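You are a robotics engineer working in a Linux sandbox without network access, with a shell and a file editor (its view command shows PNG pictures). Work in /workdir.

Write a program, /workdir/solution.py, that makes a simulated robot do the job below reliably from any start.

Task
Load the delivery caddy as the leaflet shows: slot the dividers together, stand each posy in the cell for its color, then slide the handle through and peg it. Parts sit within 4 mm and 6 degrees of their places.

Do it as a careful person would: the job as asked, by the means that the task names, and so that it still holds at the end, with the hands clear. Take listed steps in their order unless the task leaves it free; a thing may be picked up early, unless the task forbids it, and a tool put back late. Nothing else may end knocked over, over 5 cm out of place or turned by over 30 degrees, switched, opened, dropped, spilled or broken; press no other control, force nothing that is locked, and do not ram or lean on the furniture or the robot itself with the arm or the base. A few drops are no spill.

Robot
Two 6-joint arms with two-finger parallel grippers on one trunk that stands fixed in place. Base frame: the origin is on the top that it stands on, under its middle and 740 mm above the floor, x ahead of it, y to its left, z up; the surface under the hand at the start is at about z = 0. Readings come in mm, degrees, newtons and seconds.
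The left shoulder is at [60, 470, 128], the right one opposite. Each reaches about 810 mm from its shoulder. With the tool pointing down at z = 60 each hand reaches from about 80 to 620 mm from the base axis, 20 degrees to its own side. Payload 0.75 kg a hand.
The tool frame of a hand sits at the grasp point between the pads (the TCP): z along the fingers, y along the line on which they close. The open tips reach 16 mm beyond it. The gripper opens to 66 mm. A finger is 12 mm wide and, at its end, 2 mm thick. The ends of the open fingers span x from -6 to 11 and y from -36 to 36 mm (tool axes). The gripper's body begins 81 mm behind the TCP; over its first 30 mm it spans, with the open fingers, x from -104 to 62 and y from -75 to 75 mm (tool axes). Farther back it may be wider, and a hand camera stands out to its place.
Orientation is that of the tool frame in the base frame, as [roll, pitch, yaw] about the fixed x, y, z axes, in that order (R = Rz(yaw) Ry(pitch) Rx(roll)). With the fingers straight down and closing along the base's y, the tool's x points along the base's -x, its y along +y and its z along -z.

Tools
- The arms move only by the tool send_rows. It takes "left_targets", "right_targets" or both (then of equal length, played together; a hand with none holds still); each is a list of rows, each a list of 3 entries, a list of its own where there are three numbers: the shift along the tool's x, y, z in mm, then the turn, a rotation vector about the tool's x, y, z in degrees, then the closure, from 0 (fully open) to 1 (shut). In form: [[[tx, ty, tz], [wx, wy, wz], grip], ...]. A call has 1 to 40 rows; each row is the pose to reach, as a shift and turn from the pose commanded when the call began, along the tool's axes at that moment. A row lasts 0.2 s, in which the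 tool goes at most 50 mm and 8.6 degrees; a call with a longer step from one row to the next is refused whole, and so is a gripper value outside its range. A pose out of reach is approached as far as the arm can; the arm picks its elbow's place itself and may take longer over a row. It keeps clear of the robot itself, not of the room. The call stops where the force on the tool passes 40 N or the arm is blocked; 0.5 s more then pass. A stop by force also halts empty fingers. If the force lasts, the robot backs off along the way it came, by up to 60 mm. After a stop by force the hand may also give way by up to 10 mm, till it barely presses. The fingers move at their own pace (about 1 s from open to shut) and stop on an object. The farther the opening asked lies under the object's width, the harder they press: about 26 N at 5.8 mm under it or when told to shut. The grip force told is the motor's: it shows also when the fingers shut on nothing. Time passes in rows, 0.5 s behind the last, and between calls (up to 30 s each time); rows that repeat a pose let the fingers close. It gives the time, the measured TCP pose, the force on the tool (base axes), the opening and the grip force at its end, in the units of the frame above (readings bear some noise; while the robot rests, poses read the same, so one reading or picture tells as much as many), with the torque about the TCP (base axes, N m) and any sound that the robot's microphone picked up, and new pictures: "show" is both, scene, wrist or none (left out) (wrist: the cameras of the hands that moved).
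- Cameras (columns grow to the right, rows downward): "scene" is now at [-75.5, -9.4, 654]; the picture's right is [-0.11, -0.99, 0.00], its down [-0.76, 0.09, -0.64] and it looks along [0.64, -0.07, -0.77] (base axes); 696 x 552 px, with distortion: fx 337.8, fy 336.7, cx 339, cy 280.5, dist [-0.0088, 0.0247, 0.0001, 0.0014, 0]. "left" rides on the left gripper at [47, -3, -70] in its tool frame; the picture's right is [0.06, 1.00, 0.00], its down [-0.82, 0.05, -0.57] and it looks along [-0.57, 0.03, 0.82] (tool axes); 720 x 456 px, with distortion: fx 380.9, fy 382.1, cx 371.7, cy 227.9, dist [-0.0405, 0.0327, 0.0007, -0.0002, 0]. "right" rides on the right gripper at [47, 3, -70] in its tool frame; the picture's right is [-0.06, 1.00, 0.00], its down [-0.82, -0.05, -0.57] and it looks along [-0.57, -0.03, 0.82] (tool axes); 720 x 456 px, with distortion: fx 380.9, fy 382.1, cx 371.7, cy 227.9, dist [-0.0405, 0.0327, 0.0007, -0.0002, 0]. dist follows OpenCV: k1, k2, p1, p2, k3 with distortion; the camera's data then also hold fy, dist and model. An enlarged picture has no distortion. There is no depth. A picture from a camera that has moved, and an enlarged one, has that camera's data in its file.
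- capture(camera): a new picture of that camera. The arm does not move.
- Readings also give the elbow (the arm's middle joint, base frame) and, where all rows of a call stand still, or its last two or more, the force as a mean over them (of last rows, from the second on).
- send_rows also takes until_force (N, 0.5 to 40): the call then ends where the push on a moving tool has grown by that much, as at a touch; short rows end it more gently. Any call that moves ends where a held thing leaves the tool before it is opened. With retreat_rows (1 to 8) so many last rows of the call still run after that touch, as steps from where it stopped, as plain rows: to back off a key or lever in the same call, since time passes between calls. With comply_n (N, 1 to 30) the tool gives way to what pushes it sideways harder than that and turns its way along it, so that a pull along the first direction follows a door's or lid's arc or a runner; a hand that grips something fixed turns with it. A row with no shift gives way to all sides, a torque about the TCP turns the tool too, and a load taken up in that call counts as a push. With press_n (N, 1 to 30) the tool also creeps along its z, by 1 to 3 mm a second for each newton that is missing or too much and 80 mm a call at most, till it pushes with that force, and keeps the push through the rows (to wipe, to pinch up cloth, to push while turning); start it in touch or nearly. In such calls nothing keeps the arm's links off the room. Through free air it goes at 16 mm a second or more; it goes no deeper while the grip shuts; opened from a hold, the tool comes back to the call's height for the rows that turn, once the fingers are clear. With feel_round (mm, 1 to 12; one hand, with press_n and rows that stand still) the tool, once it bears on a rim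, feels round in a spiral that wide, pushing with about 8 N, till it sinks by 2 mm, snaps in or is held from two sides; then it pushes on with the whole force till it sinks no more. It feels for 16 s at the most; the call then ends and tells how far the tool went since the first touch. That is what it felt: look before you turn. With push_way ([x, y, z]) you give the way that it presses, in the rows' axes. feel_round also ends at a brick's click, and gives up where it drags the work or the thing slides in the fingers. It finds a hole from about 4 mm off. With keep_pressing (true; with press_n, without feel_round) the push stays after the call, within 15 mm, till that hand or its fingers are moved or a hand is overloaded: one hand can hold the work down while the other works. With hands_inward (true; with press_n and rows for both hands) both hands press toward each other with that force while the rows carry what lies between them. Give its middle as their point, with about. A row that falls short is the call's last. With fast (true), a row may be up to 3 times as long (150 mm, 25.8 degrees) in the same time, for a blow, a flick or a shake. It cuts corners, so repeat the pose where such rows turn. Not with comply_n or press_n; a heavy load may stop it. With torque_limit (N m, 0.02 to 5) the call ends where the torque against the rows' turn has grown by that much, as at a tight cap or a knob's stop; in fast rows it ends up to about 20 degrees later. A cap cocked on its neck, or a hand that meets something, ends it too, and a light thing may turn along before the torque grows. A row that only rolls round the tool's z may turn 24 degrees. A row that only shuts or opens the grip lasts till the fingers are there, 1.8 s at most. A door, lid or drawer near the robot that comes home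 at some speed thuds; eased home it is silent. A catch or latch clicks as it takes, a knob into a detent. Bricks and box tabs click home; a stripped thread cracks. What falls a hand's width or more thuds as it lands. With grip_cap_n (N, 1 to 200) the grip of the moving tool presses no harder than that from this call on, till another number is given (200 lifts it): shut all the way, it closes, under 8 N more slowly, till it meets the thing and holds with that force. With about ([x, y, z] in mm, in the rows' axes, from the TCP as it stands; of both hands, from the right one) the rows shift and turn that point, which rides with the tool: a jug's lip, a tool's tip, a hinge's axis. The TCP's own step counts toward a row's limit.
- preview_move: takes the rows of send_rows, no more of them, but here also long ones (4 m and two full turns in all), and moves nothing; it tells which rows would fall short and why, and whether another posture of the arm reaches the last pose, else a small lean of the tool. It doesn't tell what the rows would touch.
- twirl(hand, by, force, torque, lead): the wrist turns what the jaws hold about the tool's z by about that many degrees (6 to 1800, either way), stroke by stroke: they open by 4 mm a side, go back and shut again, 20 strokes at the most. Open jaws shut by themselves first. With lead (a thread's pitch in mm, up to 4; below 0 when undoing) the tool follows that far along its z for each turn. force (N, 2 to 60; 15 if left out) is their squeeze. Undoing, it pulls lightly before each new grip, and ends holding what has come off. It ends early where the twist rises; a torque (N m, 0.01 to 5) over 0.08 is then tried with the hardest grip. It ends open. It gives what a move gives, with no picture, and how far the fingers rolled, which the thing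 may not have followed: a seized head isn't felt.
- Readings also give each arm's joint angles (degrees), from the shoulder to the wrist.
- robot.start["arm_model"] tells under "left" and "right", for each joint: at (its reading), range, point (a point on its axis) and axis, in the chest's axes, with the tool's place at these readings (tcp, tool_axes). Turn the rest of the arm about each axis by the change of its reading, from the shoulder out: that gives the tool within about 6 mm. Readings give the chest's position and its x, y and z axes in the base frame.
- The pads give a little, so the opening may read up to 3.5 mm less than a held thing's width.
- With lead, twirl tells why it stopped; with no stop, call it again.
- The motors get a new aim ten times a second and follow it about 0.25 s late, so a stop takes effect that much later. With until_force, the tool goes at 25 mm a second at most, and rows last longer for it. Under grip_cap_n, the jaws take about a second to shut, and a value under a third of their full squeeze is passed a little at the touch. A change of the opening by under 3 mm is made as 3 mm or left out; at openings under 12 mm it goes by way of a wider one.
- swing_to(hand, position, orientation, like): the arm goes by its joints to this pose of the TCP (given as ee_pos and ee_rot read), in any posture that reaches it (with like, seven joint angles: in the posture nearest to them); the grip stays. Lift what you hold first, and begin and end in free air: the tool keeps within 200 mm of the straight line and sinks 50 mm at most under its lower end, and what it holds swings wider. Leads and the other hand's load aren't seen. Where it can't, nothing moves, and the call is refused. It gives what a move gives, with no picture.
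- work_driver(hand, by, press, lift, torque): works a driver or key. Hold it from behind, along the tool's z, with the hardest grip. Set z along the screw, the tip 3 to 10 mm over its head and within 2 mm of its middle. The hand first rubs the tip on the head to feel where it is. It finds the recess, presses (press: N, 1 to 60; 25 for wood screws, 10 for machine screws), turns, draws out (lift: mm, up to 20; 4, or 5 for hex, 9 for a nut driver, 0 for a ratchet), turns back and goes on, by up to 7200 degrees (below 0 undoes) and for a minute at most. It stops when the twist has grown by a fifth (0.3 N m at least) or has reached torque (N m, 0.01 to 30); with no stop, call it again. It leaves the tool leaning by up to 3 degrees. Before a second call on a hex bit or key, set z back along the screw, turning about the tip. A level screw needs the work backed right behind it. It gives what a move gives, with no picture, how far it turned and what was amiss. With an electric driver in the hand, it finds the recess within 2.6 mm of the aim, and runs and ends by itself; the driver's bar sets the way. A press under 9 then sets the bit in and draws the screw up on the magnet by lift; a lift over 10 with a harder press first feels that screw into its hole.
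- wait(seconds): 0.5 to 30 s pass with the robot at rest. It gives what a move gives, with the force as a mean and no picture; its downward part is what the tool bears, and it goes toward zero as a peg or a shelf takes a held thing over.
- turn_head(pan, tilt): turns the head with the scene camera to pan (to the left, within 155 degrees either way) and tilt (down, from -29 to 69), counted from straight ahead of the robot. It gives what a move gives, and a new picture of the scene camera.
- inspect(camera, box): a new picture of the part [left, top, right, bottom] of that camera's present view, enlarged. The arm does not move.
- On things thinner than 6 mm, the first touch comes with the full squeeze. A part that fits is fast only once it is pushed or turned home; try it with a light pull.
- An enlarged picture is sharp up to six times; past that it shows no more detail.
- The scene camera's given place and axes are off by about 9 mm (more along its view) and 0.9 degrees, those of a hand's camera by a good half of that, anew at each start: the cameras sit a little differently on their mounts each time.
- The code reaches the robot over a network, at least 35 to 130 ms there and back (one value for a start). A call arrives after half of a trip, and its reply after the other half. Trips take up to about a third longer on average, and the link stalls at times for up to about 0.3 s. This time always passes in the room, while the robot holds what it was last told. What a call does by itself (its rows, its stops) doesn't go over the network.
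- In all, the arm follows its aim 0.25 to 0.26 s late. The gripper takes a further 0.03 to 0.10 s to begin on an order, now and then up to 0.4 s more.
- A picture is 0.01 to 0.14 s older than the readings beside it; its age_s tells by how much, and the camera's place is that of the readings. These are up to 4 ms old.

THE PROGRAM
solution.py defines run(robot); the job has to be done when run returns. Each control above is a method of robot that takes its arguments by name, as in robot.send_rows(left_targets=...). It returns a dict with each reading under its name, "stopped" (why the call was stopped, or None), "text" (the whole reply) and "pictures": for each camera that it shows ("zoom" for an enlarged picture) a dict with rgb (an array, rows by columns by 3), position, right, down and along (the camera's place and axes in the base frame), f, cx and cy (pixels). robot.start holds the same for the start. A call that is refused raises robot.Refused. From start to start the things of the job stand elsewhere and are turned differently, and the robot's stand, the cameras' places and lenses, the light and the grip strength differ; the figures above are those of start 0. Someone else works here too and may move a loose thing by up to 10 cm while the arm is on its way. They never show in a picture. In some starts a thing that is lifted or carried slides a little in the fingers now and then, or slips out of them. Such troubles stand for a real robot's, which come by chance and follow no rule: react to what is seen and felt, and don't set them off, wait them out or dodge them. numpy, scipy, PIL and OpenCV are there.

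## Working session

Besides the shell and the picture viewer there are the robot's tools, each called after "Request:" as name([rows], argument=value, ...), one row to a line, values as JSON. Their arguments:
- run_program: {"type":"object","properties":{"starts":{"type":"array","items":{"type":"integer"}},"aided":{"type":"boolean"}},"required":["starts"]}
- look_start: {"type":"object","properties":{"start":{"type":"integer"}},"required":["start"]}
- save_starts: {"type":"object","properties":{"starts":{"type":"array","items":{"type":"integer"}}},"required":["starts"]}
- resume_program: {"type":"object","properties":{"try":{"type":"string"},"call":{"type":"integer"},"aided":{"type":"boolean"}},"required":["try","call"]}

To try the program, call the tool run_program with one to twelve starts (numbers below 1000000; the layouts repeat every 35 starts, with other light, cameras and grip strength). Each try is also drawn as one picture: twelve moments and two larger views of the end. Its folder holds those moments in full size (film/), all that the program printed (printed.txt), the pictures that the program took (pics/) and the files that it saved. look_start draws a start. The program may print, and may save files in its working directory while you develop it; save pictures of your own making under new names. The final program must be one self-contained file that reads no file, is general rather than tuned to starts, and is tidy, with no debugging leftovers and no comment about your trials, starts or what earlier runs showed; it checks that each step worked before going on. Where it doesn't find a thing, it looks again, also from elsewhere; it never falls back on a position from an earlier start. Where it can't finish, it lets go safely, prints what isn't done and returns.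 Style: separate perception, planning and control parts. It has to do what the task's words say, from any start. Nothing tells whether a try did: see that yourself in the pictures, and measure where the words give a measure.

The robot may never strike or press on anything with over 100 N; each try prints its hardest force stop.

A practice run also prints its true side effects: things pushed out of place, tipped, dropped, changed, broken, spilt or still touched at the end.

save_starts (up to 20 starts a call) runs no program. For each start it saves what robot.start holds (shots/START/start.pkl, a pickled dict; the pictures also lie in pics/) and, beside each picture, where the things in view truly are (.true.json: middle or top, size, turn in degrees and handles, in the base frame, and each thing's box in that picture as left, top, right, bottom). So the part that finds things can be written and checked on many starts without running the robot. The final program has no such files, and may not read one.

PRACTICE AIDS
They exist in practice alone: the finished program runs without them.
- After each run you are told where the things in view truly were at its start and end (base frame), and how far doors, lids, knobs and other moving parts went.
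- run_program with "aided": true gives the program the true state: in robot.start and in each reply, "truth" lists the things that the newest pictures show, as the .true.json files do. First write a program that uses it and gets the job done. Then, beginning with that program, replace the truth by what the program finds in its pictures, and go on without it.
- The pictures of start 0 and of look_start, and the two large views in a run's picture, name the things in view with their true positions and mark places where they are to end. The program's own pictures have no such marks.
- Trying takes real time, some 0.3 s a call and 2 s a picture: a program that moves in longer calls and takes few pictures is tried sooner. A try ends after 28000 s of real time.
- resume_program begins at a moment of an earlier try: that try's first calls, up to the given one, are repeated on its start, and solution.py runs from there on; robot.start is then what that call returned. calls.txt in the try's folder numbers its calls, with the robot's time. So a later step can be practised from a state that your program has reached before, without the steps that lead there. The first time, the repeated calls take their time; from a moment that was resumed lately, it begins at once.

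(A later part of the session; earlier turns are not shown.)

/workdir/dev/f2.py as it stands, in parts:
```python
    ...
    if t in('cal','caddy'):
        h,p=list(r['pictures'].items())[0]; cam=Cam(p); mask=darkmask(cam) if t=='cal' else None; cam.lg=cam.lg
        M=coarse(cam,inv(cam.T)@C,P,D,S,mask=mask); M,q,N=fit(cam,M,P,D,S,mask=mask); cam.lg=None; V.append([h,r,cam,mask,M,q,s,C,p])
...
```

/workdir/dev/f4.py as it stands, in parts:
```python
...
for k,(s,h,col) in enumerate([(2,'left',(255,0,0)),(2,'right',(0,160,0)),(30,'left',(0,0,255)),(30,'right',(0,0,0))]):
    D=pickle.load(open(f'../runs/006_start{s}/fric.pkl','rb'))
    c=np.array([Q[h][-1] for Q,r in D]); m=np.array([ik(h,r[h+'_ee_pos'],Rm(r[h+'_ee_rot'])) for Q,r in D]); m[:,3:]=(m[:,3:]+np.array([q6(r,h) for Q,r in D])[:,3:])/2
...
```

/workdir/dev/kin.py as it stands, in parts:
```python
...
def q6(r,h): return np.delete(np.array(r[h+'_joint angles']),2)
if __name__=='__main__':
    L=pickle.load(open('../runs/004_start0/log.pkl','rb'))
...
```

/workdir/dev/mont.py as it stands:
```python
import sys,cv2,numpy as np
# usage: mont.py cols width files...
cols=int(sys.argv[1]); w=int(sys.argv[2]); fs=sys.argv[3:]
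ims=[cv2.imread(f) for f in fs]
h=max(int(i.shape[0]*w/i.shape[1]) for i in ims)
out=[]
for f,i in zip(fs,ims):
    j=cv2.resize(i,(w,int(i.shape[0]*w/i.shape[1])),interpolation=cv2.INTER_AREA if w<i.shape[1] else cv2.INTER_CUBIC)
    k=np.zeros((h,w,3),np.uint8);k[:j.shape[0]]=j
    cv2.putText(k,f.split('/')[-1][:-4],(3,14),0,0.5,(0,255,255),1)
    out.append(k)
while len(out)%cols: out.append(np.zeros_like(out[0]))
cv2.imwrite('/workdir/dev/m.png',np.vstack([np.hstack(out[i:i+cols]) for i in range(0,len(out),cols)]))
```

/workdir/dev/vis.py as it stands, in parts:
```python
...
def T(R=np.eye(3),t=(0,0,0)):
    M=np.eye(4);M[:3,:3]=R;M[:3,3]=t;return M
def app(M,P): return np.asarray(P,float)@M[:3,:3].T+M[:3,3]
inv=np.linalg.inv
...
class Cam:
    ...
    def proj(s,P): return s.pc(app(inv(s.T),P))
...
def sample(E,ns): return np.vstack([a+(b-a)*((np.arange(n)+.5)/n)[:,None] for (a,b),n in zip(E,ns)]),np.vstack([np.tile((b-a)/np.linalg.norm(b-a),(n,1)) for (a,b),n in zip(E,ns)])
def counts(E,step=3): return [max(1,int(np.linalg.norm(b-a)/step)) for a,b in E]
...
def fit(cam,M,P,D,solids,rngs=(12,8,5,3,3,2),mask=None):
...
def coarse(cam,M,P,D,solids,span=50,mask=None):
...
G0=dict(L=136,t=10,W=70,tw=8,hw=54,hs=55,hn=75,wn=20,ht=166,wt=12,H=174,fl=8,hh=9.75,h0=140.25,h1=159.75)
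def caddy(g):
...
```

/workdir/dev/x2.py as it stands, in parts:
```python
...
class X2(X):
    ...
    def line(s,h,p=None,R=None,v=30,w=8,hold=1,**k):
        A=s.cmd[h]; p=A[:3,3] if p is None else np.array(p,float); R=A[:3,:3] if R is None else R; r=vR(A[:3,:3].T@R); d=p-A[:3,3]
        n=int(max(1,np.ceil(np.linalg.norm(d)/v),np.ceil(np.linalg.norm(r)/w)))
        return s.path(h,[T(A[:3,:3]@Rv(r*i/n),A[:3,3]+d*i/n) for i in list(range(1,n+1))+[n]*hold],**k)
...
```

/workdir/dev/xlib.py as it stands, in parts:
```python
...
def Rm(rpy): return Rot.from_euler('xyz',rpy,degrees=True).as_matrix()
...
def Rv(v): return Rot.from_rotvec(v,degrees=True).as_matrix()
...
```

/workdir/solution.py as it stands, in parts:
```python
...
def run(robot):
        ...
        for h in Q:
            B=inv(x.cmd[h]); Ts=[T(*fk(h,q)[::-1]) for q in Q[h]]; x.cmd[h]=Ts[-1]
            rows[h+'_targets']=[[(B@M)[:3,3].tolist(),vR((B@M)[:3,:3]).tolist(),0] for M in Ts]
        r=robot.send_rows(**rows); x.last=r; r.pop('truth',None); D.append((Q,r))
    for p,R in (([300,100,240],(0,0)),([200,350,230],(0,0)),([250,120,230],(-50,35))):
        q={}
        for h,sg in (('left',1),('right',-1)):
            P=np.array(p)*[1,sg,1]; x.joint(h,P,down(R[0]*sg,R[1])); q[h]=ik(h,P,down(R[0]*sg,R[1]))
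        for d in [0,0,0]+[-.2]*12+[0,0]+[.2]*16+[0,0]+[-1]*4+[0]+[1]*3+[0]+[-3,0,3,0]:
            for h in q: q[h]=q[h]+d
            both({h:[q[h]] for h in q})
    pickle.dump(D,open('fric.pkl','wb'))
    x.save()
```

View /workdir/dev/m.png

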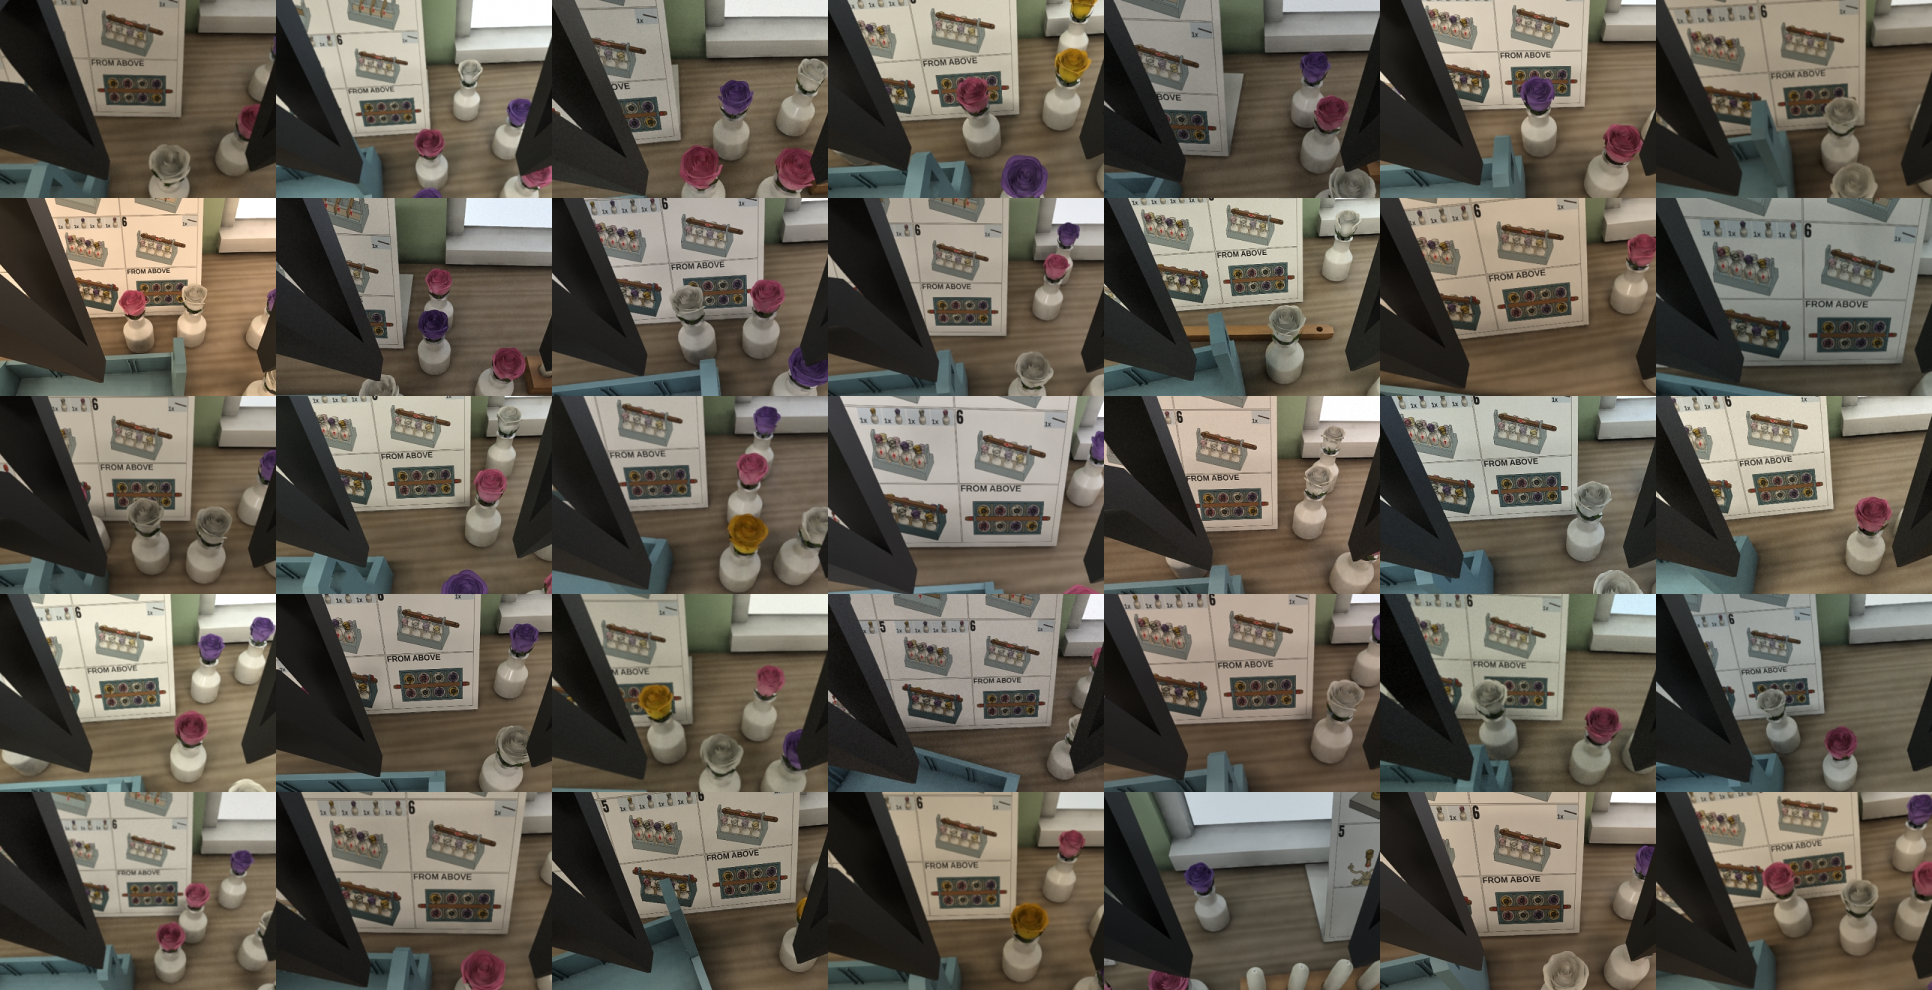

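```bash
cd /workdir; sed -i 's/\[-3,0,3,0\]/[-2,0,2,0]/' solution.py; sed -i 's/006_start/007_start/' dev/f4.py
```

```text
(no output)
```

Request:
run_program(starts=[2,30], aided=true)

```text
start 2: the program ran to its end; ended at 143 s after 168 calls; force stops 0; side effects: none; picture: runs/007_start2/film.png
truly, at the start (base frame, mm): delivery caddy middle [336.0, 162.0, 87.0], turned 93.0 degrees; long divider middle [403.0, 546.0, 28.0], turned 6.0 degrees; short divider middle [332.0, 502.0, 28.0], turned 6.0 degrees; short divider middle [481.0, 517.0, 28.0], turned 6.0 degrees; short divider middle [410.0, 474.0, 28.0], turned 6.0 degrees; table posy middle [414.0, -34.0, 62.0], turned 172.0 degrees; table posy middle [542.0, -186.0, 62.0], turned -20.0 degrees; table posy middle [505.0, -77.0, 62.0], turned -46.0 degrees; table posy middle [134.0, -45.0, 62.0], turned 45.0 degrees; table posy middle [144.0, -159.0, 62.0], turned -158.0 degrees; table posy middle [405.0, -123.0, 62.0], turned -35.0 degrees; table posy middle [310.0, -29.0, 62.0], turned 84.0 degrees; table posy middle [224.0, -61.0, 62.0], turned 115.0 degrees; handle bar middle [104.0, 220.0, 9.0], turned 73.0 degrees; handle peg middle [281.0, 393.0, 8.0], turned -97.0 degrees; handle peg middle [216.0, 188.0, 8.0], turned 111.0 degrees
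truly, at the end (base frame, mm): delivery caddy middle [336.0, 162.0, 87.0], turned 93.0 degrees; long divider middle [403.0, 546.0, 28.0], turned 6.0 degrees; short divider middle [332.0, 502.0, 28.0], turned 6.0 degrees; short divider middle [481.0, 517.0, 28.0], turned 6.0 degrees; short divider middle [410.0, 474.0, 28.0], turned 6.0 degrees; table posy middle [414.0, -34.0, 62.0], turned 172.0 degrees; table posy middle [542.0, -186.0, 62.0], turned -20.0 degrees; table posy middle [505.0, -77.0, 62.0], turned -46.0 degrees; table posy middle [134.0, -45.0, 62.0], turned 45.0 degrees; table posy middle [144.0, -159.0, 62.0], turned -158.0 degrees; table posy middle [405.0, -123.0, 62.0], turned -35.0 degrees; table posy middle [310.0, -29.0, 62.0], turned 84.0 degrees; table posy middle [224.0, -61.0, 62.0], turned 115.0 degrees; handle bar middle [104.0, 220.0, 9.0], turned 73.0 degrees; handle peg middle [281.0, 393.0, 8.0], turned -97.0 degrees; handle peg middle [216.0, 188.0, 8.0], turned 111.0 degrees

start 30: the program ran to its end; ended at 143 s after 168 calls; force stops 0; side effects: none; picture: runs/007_start30/film.png
truly, at the start (base frame, mm): delivery caddy middle [376.0, 69.0, 87.0], turned -71.0 degrees; long divider middle [400.0, 331.0, 28.0], turned 0.0 degrees; short divider middle [325.0, 295.0, 28.0], turned 0.0 degrees; short divider middle [475.0, 295.0, 28.0], turned 0.0 degrees; short divider middle [400.0, 259.0, 28.0], turned 0.0 degrees; table posy middle [143.0, -330.0, 62.0], turned -123.0 degrees; table posy middle [160.0, -101.0, 62.0], turned 96.0 degrees; table posy middle [246.0, -356.0, 62.0], turned 88.0 degrees; table posy middle [210.0, -191.0, 62.0], turned 155.0 degrees; table posy middle [424.0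, -201.0, 62.0], turned 60.0 degrees; table posy middle [551.0, -270.0, 62.0], turned 152.0 degrees; table posy middle [409.0, -285.0, 62.0], turned -67.0 degrees; table posy middle [310.0, -164.0, 62.0], turned 158.0 degrees; handle bar middle [228.0, 34.0, 9.0], turned -87.0 degrees; handle peg middle [186.0, 194.0, 8.0], turned 119.0 degrees; handle peg middle [479.0, 393.0, 8.0], turned -46.0 degrees
truly, at the end (base frame, mm): delivery caddy middle [376.0, 69.0, 87.0], turned -71.0 degrees; long divider middle [400.0, 331.0, 28.0], turned 0.0 degrees; short divider middle [325.0, 295.0, 28.0], turned 0.0 degrees; short divider middle [475.0, 295.0, 28.0], turned 0.0 degrees; short divider middle [400.0, 259.0, 28.0], turned 0.0 degrees; table posy middle [143.0, -330.0, 62.0], turned -123.0 degrees; table posy middle [160.0, -101.0, 62.0], turned 96.0 degrees; table posy middle [246.0, -356.0, 62.0], turned 88.0 degrees; table posy middle [210.0, -191.0, 62.0], turned 155.0 degrees; table posy middle [424.0, -201.0, 62.0], turned 60.0 degrees; table posy middle [551.0, -270.0, 62.0], turned 152.0 degrees; table posy middle [409.0, -285.0, 62.0], turned -67.0 degrees; table posy middle [310.0, -164.0, 62.0], turned 158.0 degrees; handle bar middle [228.0, 34.0, 9.0], turned -87.0 degrees; handle peg middle [186.0, 194.0, 8.0], turned 119.0 degrees; handle peg middle [479.0, 393.0, 8.0], turned -46.0 degrees
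```

```bash
cd /workdir/dev; python3 f4.py
```

```text
2 left 0 [-0.15  0.   -0.02] 0.198 [0. 0. 0.]
2 left 1 [-0.72 -0.05 -0.19] 0.484 [6.71 1.27 3.85]
2 left 2 [-1.65  0.09 -1.12] 0.654 [3.7  3.79 4.15]
2 left 3 [-0.3   0.23 -0.04] 0.129 [0.13 0.11 0.14]
2 left 4 [-0.68 -0.26  0.09] 0.462 [0.08 0.16 0.51]
2 left 5 [-0.01 -0.5   0.  ] 0.028 [-0.  0. -0.]
30 right 0 [-0.13  0.   -0.01] 0.191 [0. 0. 0.]
30 right 1 [-0.77 -0.06 -0.23] 0.406 [6.73 1.3  3.84]
30 right 2 [-1.68  0.1  -0.93] 0.646 [3.7  3.79 4.15]
30 right 3 [-0.28  0.71 -0.09] 0.118 [0.12 0.11 0.15]
30 right 4 [-0.55 -0.26  0.03] 0.416 [0.08 0.16 0.51]
30 right 5 [0.   0.03 0.  ] 0.025 [-0.  0. -0.]
```

View /workdir/dev/m.png

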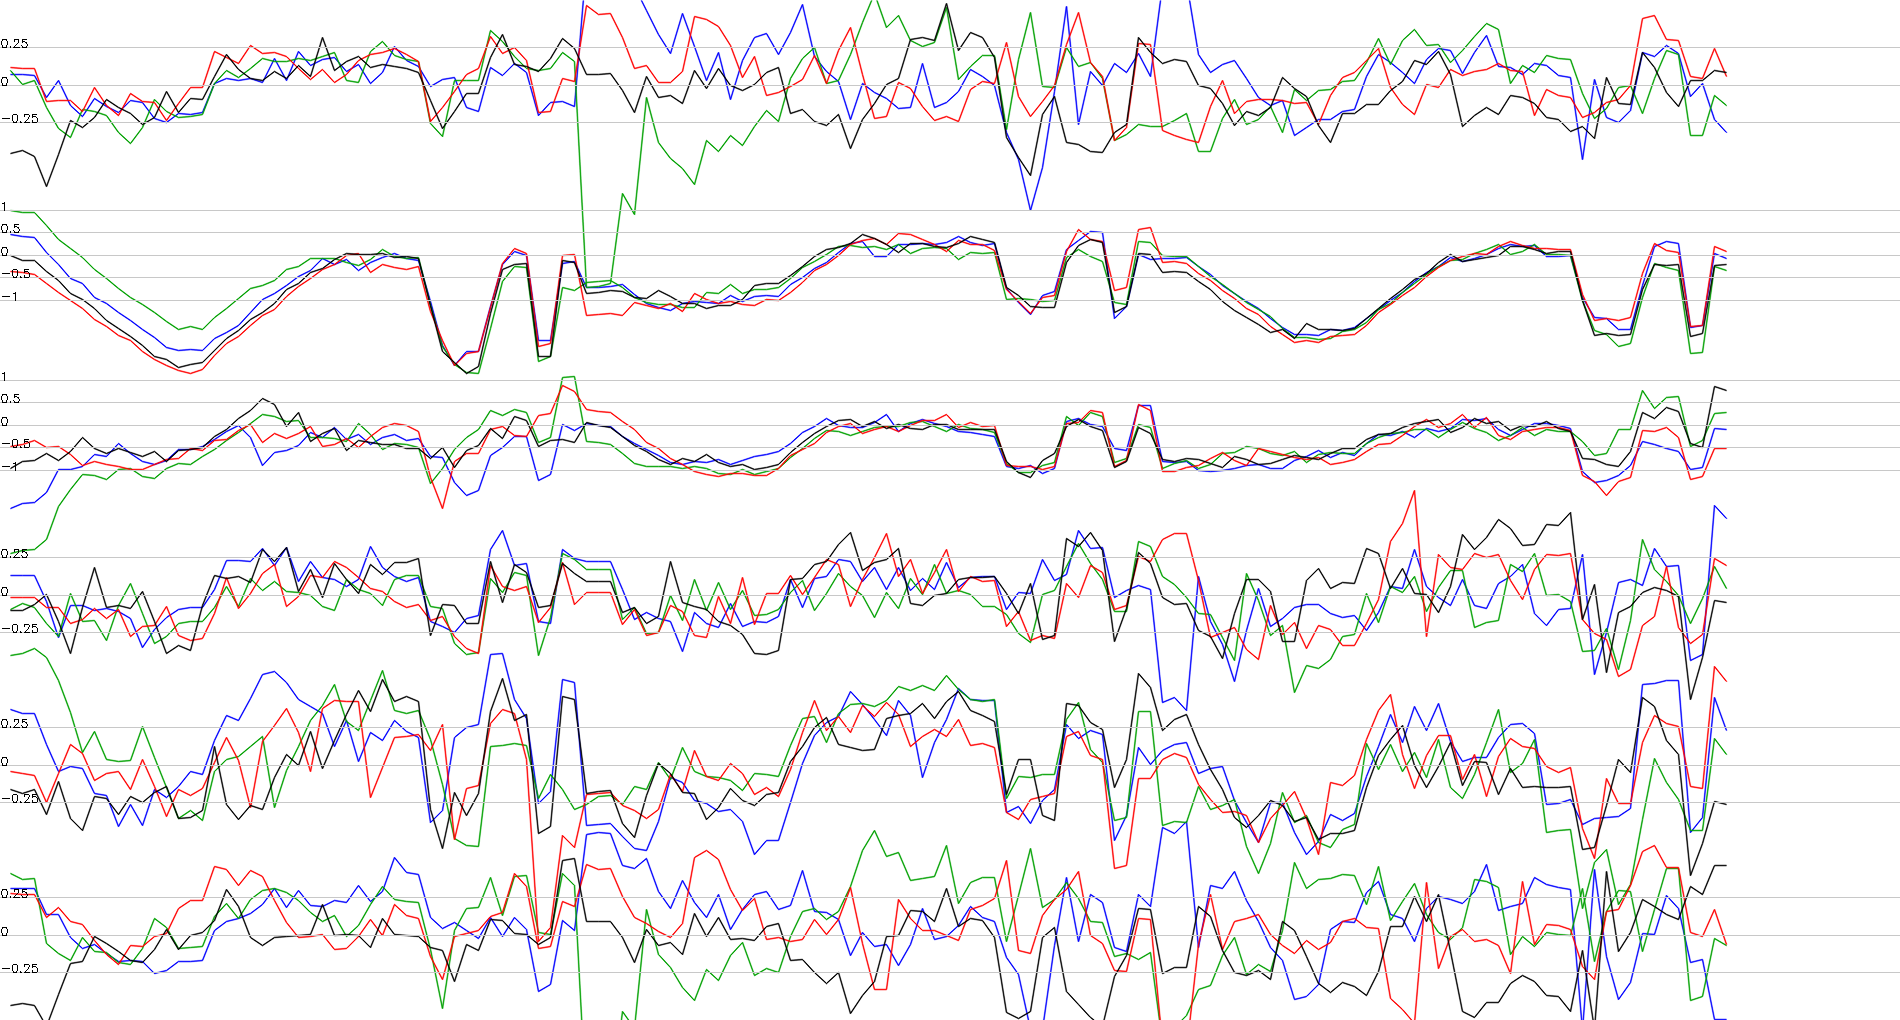

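```bash
cd /workdir/dev; cat > f5.py <<'E'
from vis import *; from kin import *
np.set_printoptions(precision=2,suppress=True,linewidth=200,floatmode='fixed',sign=' ')
s,h=2,'right'
D=pickle.load(open(f'../runs/007_start{s}/fric.pkl','rb'))
for i in list(range(47,96)):
    Q,r=D[i]; c=Q[h][-1]; m=ik(h,r[h+'_ee_pos'],Rm(r[h+'_ee_rot'])); P,R=fk(h,c)
    print(i,f'{(c-D[i-1][0][h][-1])[0]:5.1f}',c-m,-jac(h,m).T@np.r_[r[h+'_wrist_force'],r[h+'_moment']],Rz(np.radians(c[0])).T@(P-r[h+'_ee_pos']))
E
python3 f5.py
```

```text
47   0.0 [ 0.16 -0.79  1.07  0.28 -0.32  0.33] [ 0.15  0.81  0.51  0.11  0.07  0.01] [-3.35  2.19  0.59]
48 -16.2 [-1.35 -0.61 -0.36  0.14 -0.23 -1.13] [-0.26  0.02  1.24 -0.29  0.54 -0.03] [ 0.93 -3.83  3.80]
49   0.0 [-1.34 -0.58 -0.40  0.14 -0.22 -1.13] [-0.01 -0.15  1.26 -0.00  0.72  0.01] [ 1.07 -3.82  3.90]
50   0.0 [-1.32 -0.56 -0.42  0.14 -0.21 -1.11] [-0.19  0.08  1.33 -0.14  0.63 -0.01] [ 1.14 -3.74  4.00]
51  -0.2 [-0.73 -0.72 -0.63 -0.13 -0.24 -0.52] [-0.10 -0.24  0.49 -0.11  0.32 -0.02] [ 1.58 -2.78  5.60]
52  -0.2 [-0.86 -0.94 -0.86 -0.07 -0.09 -0.64] [-0.11 -0.56 -0.26 -0.19  0.21 -0.02] [ 1.39 -3.01  7.52]
53  -0.2 [-0.08 -1.06 -0.93 -0.22 -0.13  0.14] [ 0.01 -0.71 -0.70 -0.01  0.15  0.00] [ 1.47 -1.02  8.36]
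54  -0.2 [-0.38 -1.09 -0.93 -0.20  0.03 -0.16] [ 0.02 -0.66 -0.78  0.03 -0.06  0.04] [ 0.80 -1.94  8.51]
55  -0.2 [-0.49 -1.10 -0.93 -0.01 -0.10 -0.24] [-0.11 -0.41 -0.55 -0.15 -0.10  0.00] [ 1.12 -1.64  8.59]
56  -0.2 [-0.56 -1.18 -0.97 -0.14  0.13 -0.40] [-0.07 -0.59 -0.79 -0.13 -0.09 -0.02] [ 0.24 -2.32  9.09]
57  -0.2 [-0.67 -1.16 -0.91  0.11  0.01 -0.48] [-0.10 -0.66 -0.51 -0.18  0.24 -0.01] [ 0.44 -1.83  8.81]
58  -0.2 [-0.37 -0.84 -0.97 -0.11 -0.06 -0.26] [ 0.09 -0.62 -0.48  0.11  0.09  0.00] [ 1.41 -1.61  8.14]
59  -0.2 [-0.44 -0.85 -1.09  0.06 -0.08 -0.30] [ 0.12 -0.49 -0.63  0.09 -0.12  0.01] [ 1.71 -1.26  8.80]
60  -0.2 [-0.34 -0.66 -1.11 -0.09 -0.11 -0.17] [-0.09 -0.59 -0.72 -0.17 -0.08 -0.04] [ 2.18 -1.45  8.37]
61  -0.2 [-0.40 -0.86 -0.99  0.06 -0.15 -0.11] [ 0.02 -0.50 -0.99  0.00 -0.29  0.05] [ 1.51 -1.13  8.46]
62  -0.2 [-0.28 -0.76 -1.11 -0.07 -0.02 -0.35] [ 0.00 -0.65 -0.97 -0.07 -0.16 -0.02] [ 1.56 -1.17  8.77]
63   0.0 [-0.17 -0.77 -1.03 -0.16 -0.03 -0.24] [-0.04 -0.63 -0.29 -0.06  0.19 -0.02] [ 1.34 -1.12  8.37]
64   0.0 [-0.24 -0.72 -0.97 -0.09 -0.06 -0.31] [-0.19 -0.44 -0.37 -0.23  0.04 -0.04] [ 1.34 -1.12  7.87]
65   0.2 [ 0.04 -0.52 -0.71  0.03  0.15 -0.02] [-0.07 -0.21 -0.47 -0.08 -0.04 -0.02] [ 0.43  0.24  5.66]
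66   0.2 [ 0.18 -0.28 -0.53  0.09  0.31  0.11] [-0.12 -0.04  0.36 -0.04  0.32  0.01] [-0.15  0.92  3.77]
67   0.2 [ 0.25 -0.14 -0.29 -0.10  0.34  0.16] [-0.08  0.09  0.40 -0.04  0.38  0.01] [-0.61  0.48  2.00]
68   0.2 [ 0.01  0.01 -0.13  0.03  0.19  0.11] [ 0.09  0.06 -0.06  0.09  0.05 -0.03] [-0.26  0.13  0.64]
69   0.2 [ 0.03  0.19 -0.14  0.19  0.39  0.11] [ 0.24  0.39  0.67  0.33  0.14  0.01] [-0.54  0.77  0.01]
70   0.2 [ 0.20  0.21 -0.24  0.11  0.39  0.24] [ 0.06  0.33  0.31  0.10  0.02 -0.01] [-0.23  1.05  0.49]
71   0.2 [ 0.42  0.17 -0.14 -0.00  0.41  0.53] [ 0.01  0.38  0.31  0.05 -0.01  0.01] [-0.65  1.38  0.09]
72   0.2 [ 0.62  0.19 -0.06 -0.10  0.38  0.69] [-0.10  0.55  1.14 -0.06  0.36  0.00] [-0.74  1.68 -0.39]
73   0.2 [ 0.38  0.12 -0.04  0.03  0.45  0.44] [ 0.15  0.39  0.35  0.17  0.04  0.01] [-1.22  1.37 -0.24]
74   0.2 [ 0.46  0.24 -0.03 -0.08  0.53  0.50] [ 0.08  0.38  0.58  0.16  0.17  0.01] [-1.31  1.24 -0.68]
75   0.2 [ 0.30  0.02  0.06  0.13  0.48  0.32] [ 0.08  0.66  0.74  0.16 -0.02  0.05] [-1.81  1.42 -0.40]
76   0.2 [ 0.25  0.15  0.08  0.01  0.55  0.36] [ 0.26  0.55  1.03  0.30  0.29 -0.03] [-1.91  0.85 -0.90]
77   0.2 [ 0.28  0.16 -0.04  0.20  0.48  0.38] [ 0.15  0.47  0.84  0.19  0.28  0.01] [-1.28  1.60 -0.28]
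78   0.2 [ 0.52  0.15 -0.14  0.02  0.59  0.60] [ 0.02  0.47  0.61  0.05 -0.02  0.00] [-1.34  1.73  0.26]
79   0.2 [ 0.04 -0.10  0.01  0.06  0.51  0.22] [ 0.07  0.39  0.68  0.05  0.20  0.02] [-1.95  0.33  0.32]
80   0.2 [ 0.12  0.05 -0.08  0.01  0.46  0.29] [-0.18  0.39  0.92 -0.16  0.37  0.00] [-1.26  0.43  0.31]
81   0.0 [ 0.19  0.03 -0.11 -0.05  0.43  0.36] [-0.20  0.46  0.76 -0.17  0.22  0.04] [-1.12  0.43  0.51]
82   0.0 [ 0.20  0.06 -0.16 -0.05  0.46  0.37] [-0.01  0.61  0.85  0.01  0.10 -0.01] [-0.98  0.44  0.71]
83  -1.0 [-0.29 -0.98 -0.85 -0.15 -0.25 -0.08] [ 0.06 -0.52 -0.79  0.01 -0.17 -0.03] [ 1.90 -1.48  7.60]
84  -1.0 [ 0.17 -0.96 -1.06 -0.22 -0.06  0.23] [-0.03 -0.42 -0.42 -0.09  0.01  0.02] [ 1.60 -0.20  8.89]
85  -1.0 [ 0.48 -0.98 -1.04 -0.33 -0.07  0.56] [-0.21 -0.63 -0.35 -0.28  0.21 -0.01] [ 1.25  0.47  9.16]
86  -1.0 [-0.01 -1.04 -0.89  0.00 -0.04  0.17] [-0.26 -0.49 -0.54 -0.34 -0.05 -0.01] [ 0.15 -0.03  8.70]
87   0.0 [-0.01 -1.02 -0.84  0.06 -0.03  0.17] [-0.25 -0.53 -0.56 -0.31  0.04  0.01] [ 0.05  0.17  8.30]
88   1.0 [ 0.25 -0.05  0.19  0.18  0.30  0.29] [ 0.15  0.48  0.68  0.26  0.14  0.03] [-1.64  1.49 -1.04]
89   1.0 [ 0.12  0.12 -0.00  0.38  0.42  0.18] [ 0.12  0.34  0.64  0.18  0.24 -0.00] [-1.22  1.73 -0.51]
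90   1.0 [ 0.15 -0.03  0.28  0.22  0.10  0.08] [ 0.21  0.42  0.81  0.27  0.23 -0.02] [-1.30  1.24 -1.40]
91   0.0 [ 0.04 -0.14  0.18  0.10  0.02  0.06] [-0.14  0.27  0.47 -0.14  0.15 -0.04] [-0.88  0.50 -0.50]
92  -2.0 [-0.37 -1.06 -0.84 -0.12 -0.34 -0.18] [-0.20 -0.75 -0.72 -0.24  0.06  0.00] [ 1.36 -1.65  8.36]
93   0.0 [-0.33 -1.10 -0.74 -0.12 -0.40 -0.14] [-0.14 -0.66 -0.60 -0.23  0.06 -0.02] [ 1.20 -1.52  7.96]
94   2.0 [-0.27  0.29  0.02  0.41  0.41 -0.22] [ 0.19  0.35  0.44  0.24  0.14 -0.00] [-0.96  0.56 -1.10]
95   0.0 [-0.28  0.28 -0.05  0.34  0.41 -0.14] [ 0.18  0.23  0.36  0.22  0.09 -0.00] [-0.79  0.29 -0.70]
```

```bash
cd /workdir; python3 dev/mont.py 4 480 runs/007_start30/pics/0{05,06,07,08,09,10,12,14,15,16,17}_zoom.png runs/007_start2/pics/009_zoom.png
```

```text
(no output)
```

View /workdir/dev/m.png

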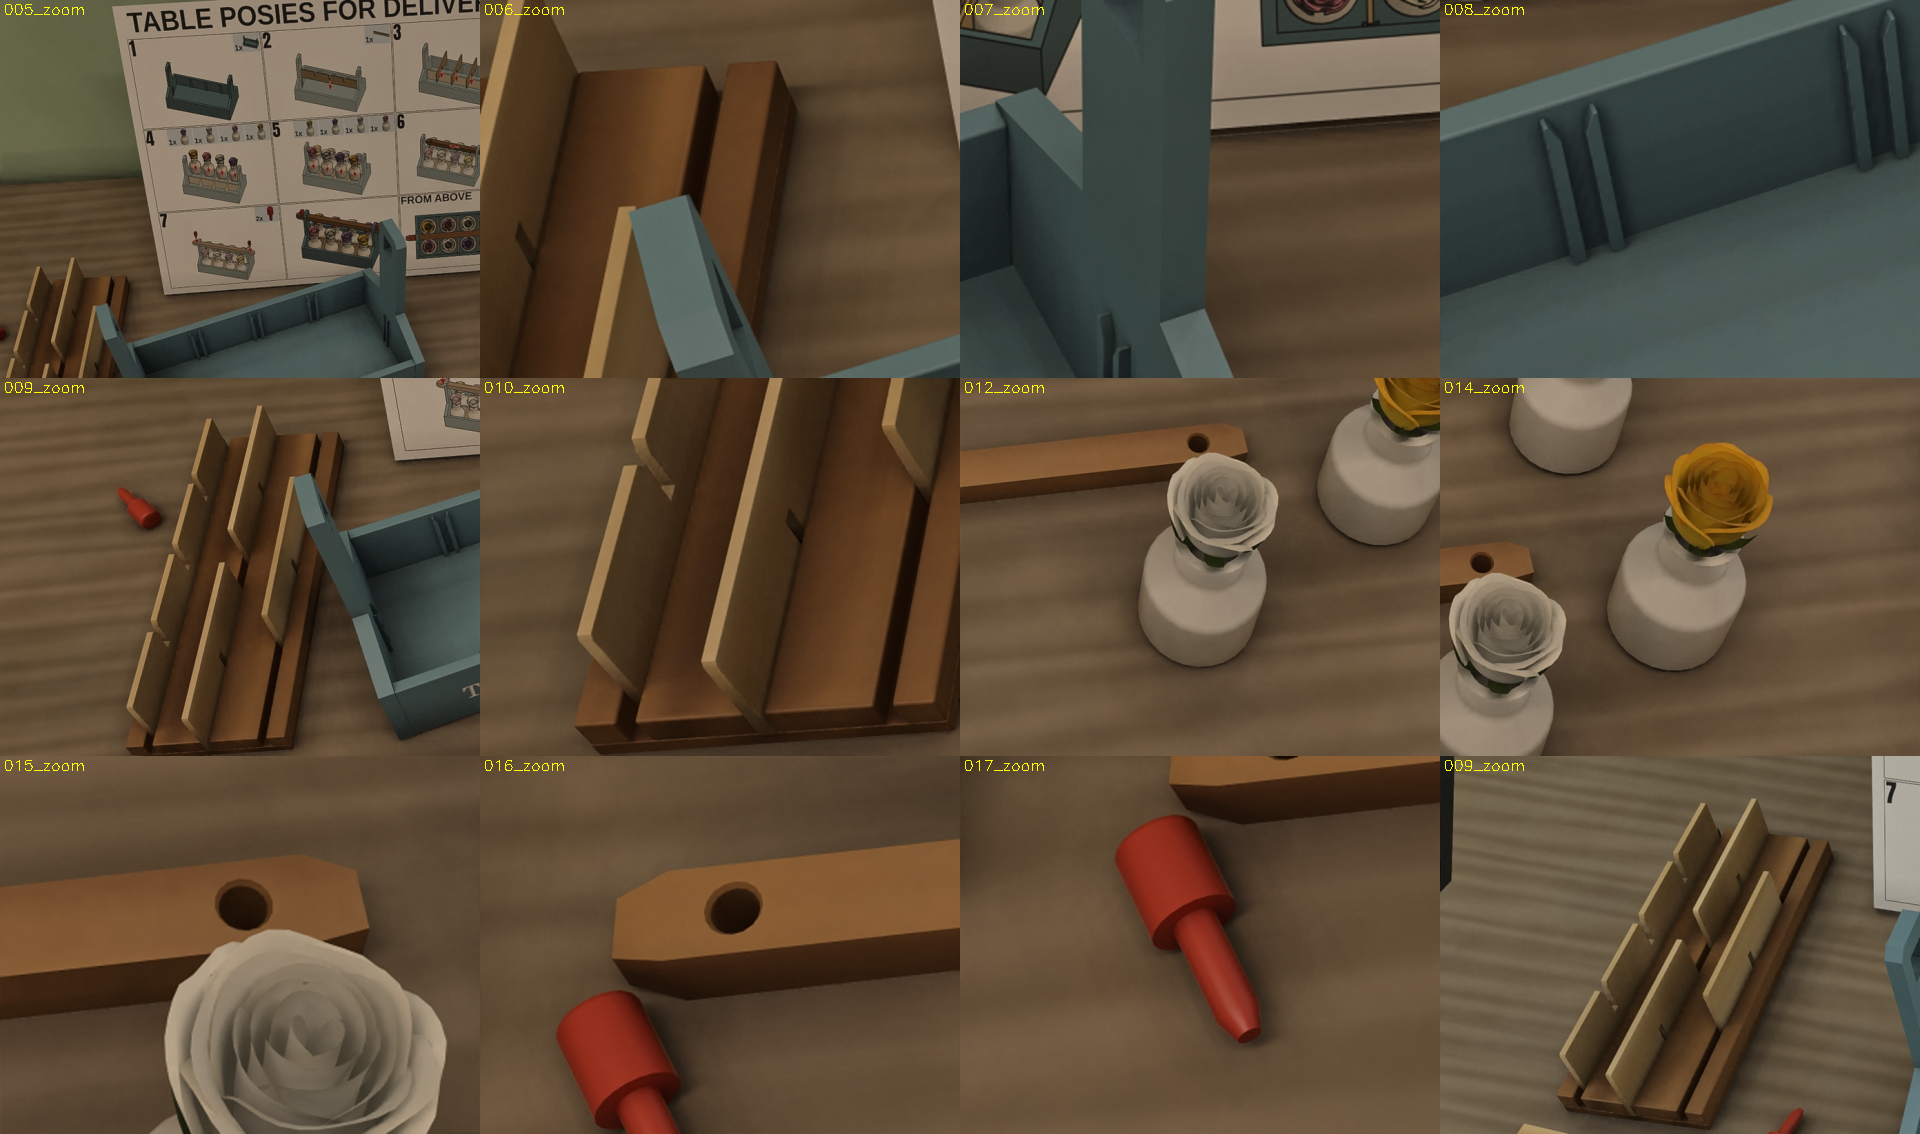

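```bash
mkdir -p /workdir/dev/src; cd /workdir/dev
cat > src/a_geometry.py <<'E'
"""Loads the delivery caddy: dividers, posies, handle bar and pegs, in the leaflet's order.

Lengths are in mm and angles in degrees. Poses are 4x4 matrices in the world frame, which is the
base frame as the scene camera sees it, levelled so that the table is at z = 0.
"""
import itertools

import cv2
import numpy as np
from numpy.linalg import inv, norm
from scipy.optimize import least_squares
from scipy.spatial import ConvexHull
from scipy.spatial.transform import Rotation

# ======================================================================================
# Geometry
# ======================================================================================
X, Y, Z = np.eye(3)
HANDS = ("left", "right")


class Setback(Exception):
    """A step did not go as planned; the scene has to be looked at again."""


def unit(v):
    v = np.asarray(v, float)
    return v / (norm(v, axis=-1, keepdims=True) + 1e-12)


def shift(*offset):
    pose = np.eye(4)
    pose[:3, 3] = np.ravel(offset)
    return pose


def turn(vector):
    pose = np.eye(4)
    pose[:3, :3] = cv2.Rodrigues(np.radians(np.asarray(vector, float)))[0]
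    return pose


def turn_of(pose):
    return Rotation.from_matrix(pose[..., :3, :3]).as_rotvec(degrees=True)


def twist(six):
    """The pose for a shift (first three numbers) and a rotation vector (last three)."""
    return shift(six[:3]) @ turn(six[3:])


def twist_of(pose):
    return np.concatenate([pose[..., :3, 3], turn_of(pose)], axis=-1)


def apply(pose, points):
    return np.asarray(points, float) @ pose[:3, :3].T + pose[:3, 3]


def flat_pose(x, y, yaw=0.0, z=0.0):
    return shift(x, y, z) @ turn(Z * yaw)


def heading(v):
    return np.degrees(np.arctan2(v[1], v[0]))


def angle_between(a, b):
    return np.degrees(np.arccos(np.clip(unit(a) @ unit(b), -1, 1)))


def between(a, b, fractions):
    """Poses on the straight way from pose a to pose b."""
    way, spin = b[:3, 3] - a[:3, 3], turn_of(inv(a) @ b)
    return np.array([shift(way * f) @ a @ turn(spin * f) for f in fractions])


def prism(polygon, axis, low, high):
    """Corners of a polygon that is drawn out along an axis."""
    return np.vstack([np.insert(np.array(polygon, float), axis, v, 1) for v in (low, high)])


def cuboid(x0, x1, y0, y1, z0, z1):
    return prism([(x0, y0), (x1, y0), (x1, y1), (x0, y1)], 2, z0, z1)


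def prism_edges(corners):
    n = len(corners) // 2
    rims = [(corners[k + i], corners[k + (i + 1) % n]) for k in (0, n) for i in range(n)]
    return rims + [(corners[i], corners[i + n]) for i in range(n)]


def mirrored(half):
    """A polygon from its half with positive first coordinates."""
    return list(half) + [(-a, b) for a, b in reversed(half)]


def circle(radius, z, n=24):
    a = np.arange(n) * 2 * np.pi / n
    return np.c_[radius * np.cos(a), radius * np.sin(a), np.full(n, float(z))]


def ring_edges(points):
    return list(zip(points, np.roll(points, 1, axis=0)))


class Shape:
    """A rigid model: edges for the cameras, convex pieces that hide what is behind them, and
    blocks (pose, half sizes, is a cylinder) and balls (x, y, z, radius) for keeping clear."""

    def __init__(self, edges, pieces, blocks=(), balls=(), spacing=3.0):
        points, tangents = [np.zeros((0, 3))], [np.zeros((0, 3))]
        for a, b in np.array(edges, float):
            n = max(1, int(norm(b - a) / spacing))
            points.append(a + np.outer((np.arange(n) + 0.5) / n, b - a))
            tangents.append(np.tile(unit(b - a), (n, 1)))
        self.points, self.tangents = np.vstack(points), np.vstack(tangents)
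        self.pieces = pieces
        self.corners = np.vstack(pieces)
        self.planes = [np.unique(ConvexHull(p).equations.round(4), axis=0) for p in pieces]
        self.blocks, self.balls = blocks, np.array(balls, float)

    def edges_from(self, eye):
        return self.points, self.tangents

    def hides(self, points, eye, grown=-0.15):
        """Which points are hidden from the eye; all in the shape's own frame."""
        hidden = np.zeros(len(points), bool)
        for planes in self.planes:
            height = points @ planes[:, :3].T + planes[:, 3] - grown
            slope = (eye - points) @ planes[:, :3].T
            slope[np.abs(slope) < 1e-9] = 1e-9
            crossing = -height / slope
            enters = np.where(slope < 0, crossing, 0).max(1).clip(0, None)
            leaves = np.where(slope > 0, crossing, 1).min(1).clip(None, 1)
            hidden |= enters < leaves
        return hidden


class TurnedShape(Shape):
    """A shape that is round about its z axis. Flanks are pairs of (radius, z)."""

    def __init__(self, rims, flanks, profiles, blocks, balls, spacing):
        edges = [e for r, z in rims for e in ring_edges(circle(r, z, max(12, int(6.3 * r / spacing))))]
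        pieces = [np.vstack([circle(r, z, 16) for r, z in profile]) for profile in profiles]
        super().__init__(edges, pieces, blocks, balls, spacing)
        self.flanks, self.spacing = flanks, spacing

    def edges_from(self, eye):
        points, tangents = [self.points], [self.tangents]
        for (r0, z0), (r1, z1) in self.flanks:
            cosine = (r0 + (r1 - r0) / (z1 - z0) * (eye[2] - z0)) / (norm(eye[:2]) + 1e-9)
            if abs(cosine) >= 1:
                continue
            for a in np.arctan2(eye[1], eye[0]) + np.array([1, -1]) * np.arccos(cosine):
                out = np.array([np.cos(a), np.sin(a), 0])
                start, way = r0 * out + z0 * Z, (r1 - r0) * out + (z1 - z0) * Z
                n = max(1, int(norm(way) / self.spacing))
                points.append(start + np.outer((np.arange(n) + 0.5) / n, way))
                tangents.append(np.tile(unit(way), (n, 1)))
        return np.vstack(points), np.vstack(tangents)


def block(x0, x1, y0, y1, z0, z1):
    low, high = np.array([x0, y0, z0], float), np.array([x1, y1, z1], float)
    return shift((low + high) / 2), np.abs(high - low) / 2, False


def drum(radius, z0, z1):
    return shift(0, 0, (z0 + z1) / 2), np.array([radius, radius, abs(z1 - z0) / 2]), True
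E
cat > g1.py <<'E'
# orthographic re-projection of zooms onto chosen planes, with mm grid
from vis import *
G=dict(G0,hw=54.5,hs=55,hn=75,ht=166,wt=14,H=172)
E_,S_=caddy(G); P,D=sample(E_,counts(E_)); S=[planes(s) for s in S_]
def load(run):
    L=pickle.load(open(f'../runs/{run}/log.pkl','rb')); tr=L[0][1]['truth']; C=T(Rv([0,0,tr[0]['yaw']]),tr[0]['centre'][:2]+[0])
    cam=Cam([r for t,r in L if t=='caddy'][0]['pictures']['zoom']); M=coarse(cam,inv(cam.T)@C,P,D,S); M,q,N=fit(cam,M,P,D,S); print(q); Tw=C@inv(M); out={}
    for t,r in L[1:]:
        if 'zoom' in r.get('pictures',{}): c=Cam(r['pictures']['zoom']); c.T=Tw; out.setdefault(t,[]).append(c)
    return tr,C,out
def ortho(cam,F,ax,ay,fixed,xr,yr,step=10,size=(630,470)):
    sc=min(size[0]/(xr[1]-xr[0]),size[1]/(yr[1]-yr[0])); u=xr[0]+np.arange(size[0])/sc; v=yr[1]-np.arange(size[1])/sc
    Pp=np.zeros((size[1],size[0],3))+fixed; Pp[...,ax]=u[None]; Pp[...,ay]=v[:,None]; uv=cam.proj(app(F,Pp)).astype(np.float32)
    im=cv2.convertScaleAbs(cv2.remap(cam.rgb,uv[...,0],uv[...,1],cv2.INTER_CUBIC),alpha=1.6)[...,::-1].copy(); ov=im.copy()
    for a in np.arange(np.ceil(u[0]/step)*step,u[-1],step): x=int(round((a-xr[0])*sc)); cv2.line(ov,(x,0),(x,size[1]),(0,255,255))
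    for a in np.arange(np.ceil(v[-1]/step)*step,v[0],step): y=int(round((yr[1]-a)*sc)); cv2.line(ov,(0,y),(size[0],y),(0,255,255))
    im=cv2.addWeighted(im,.7,ov,.3,0)
    for a in np.arange(np.ceil(u[0]/step)*step,u[-1],step): cv2.putText(im,f'{a:.0f}',(int((a-xr[0])*sc)+1,10),0,.35,(255,255,255))
    for a in np.arange(np.ceil(v[-1]/step)*step,v[0],step): cv2.putText(im,f'{a:.0f}',(0,int((yr[1]-a)*sc)-1),0,.35,(255,255,255))
    return im
def show(ims,c=3):
    while len(ims)%c: ims.append(ims[0]*0)
    cv2.imwrite('/workdir/dev/m.png',np.vstack([np.hstack(ims[i:i+c]) for i in range(0,len(ims),c)]))
if __name__=='__main__':
    tr,C,o=load('007_start30'); F=lambda t,z=0:T(Rv([0,0,t['yaw']]),t['centre'][:2]+[z])
    ims=[ortho(o['rib'][0],C,0,2,59.5,(-20,80),(0,60),5),ortho(o['bar'][1],F(tr[13]),0,1,18,(-175,-130),(-15,15),5),ortho(o['peg'][0],F(tr[14]),0,1,8,(-28,28),(-20,20),5),ortho(o['rack'][0],F(tr[1]),0,1,16,(-170,170),(-130,60),20)]
    tr,C,o=load('007_start2'); ims+=[ortho(o['rack'][0],F(tr[4]),0,2,-2,(-75,75),(-10,70),10),ortho(o['rack2'][0],F(tr[1]),0,2,-2,(-135,-45),(0,60),5)]
    show(ims)
E
python3 g1.py
```

```text
0.845945945945946
0.8198198198198198
```

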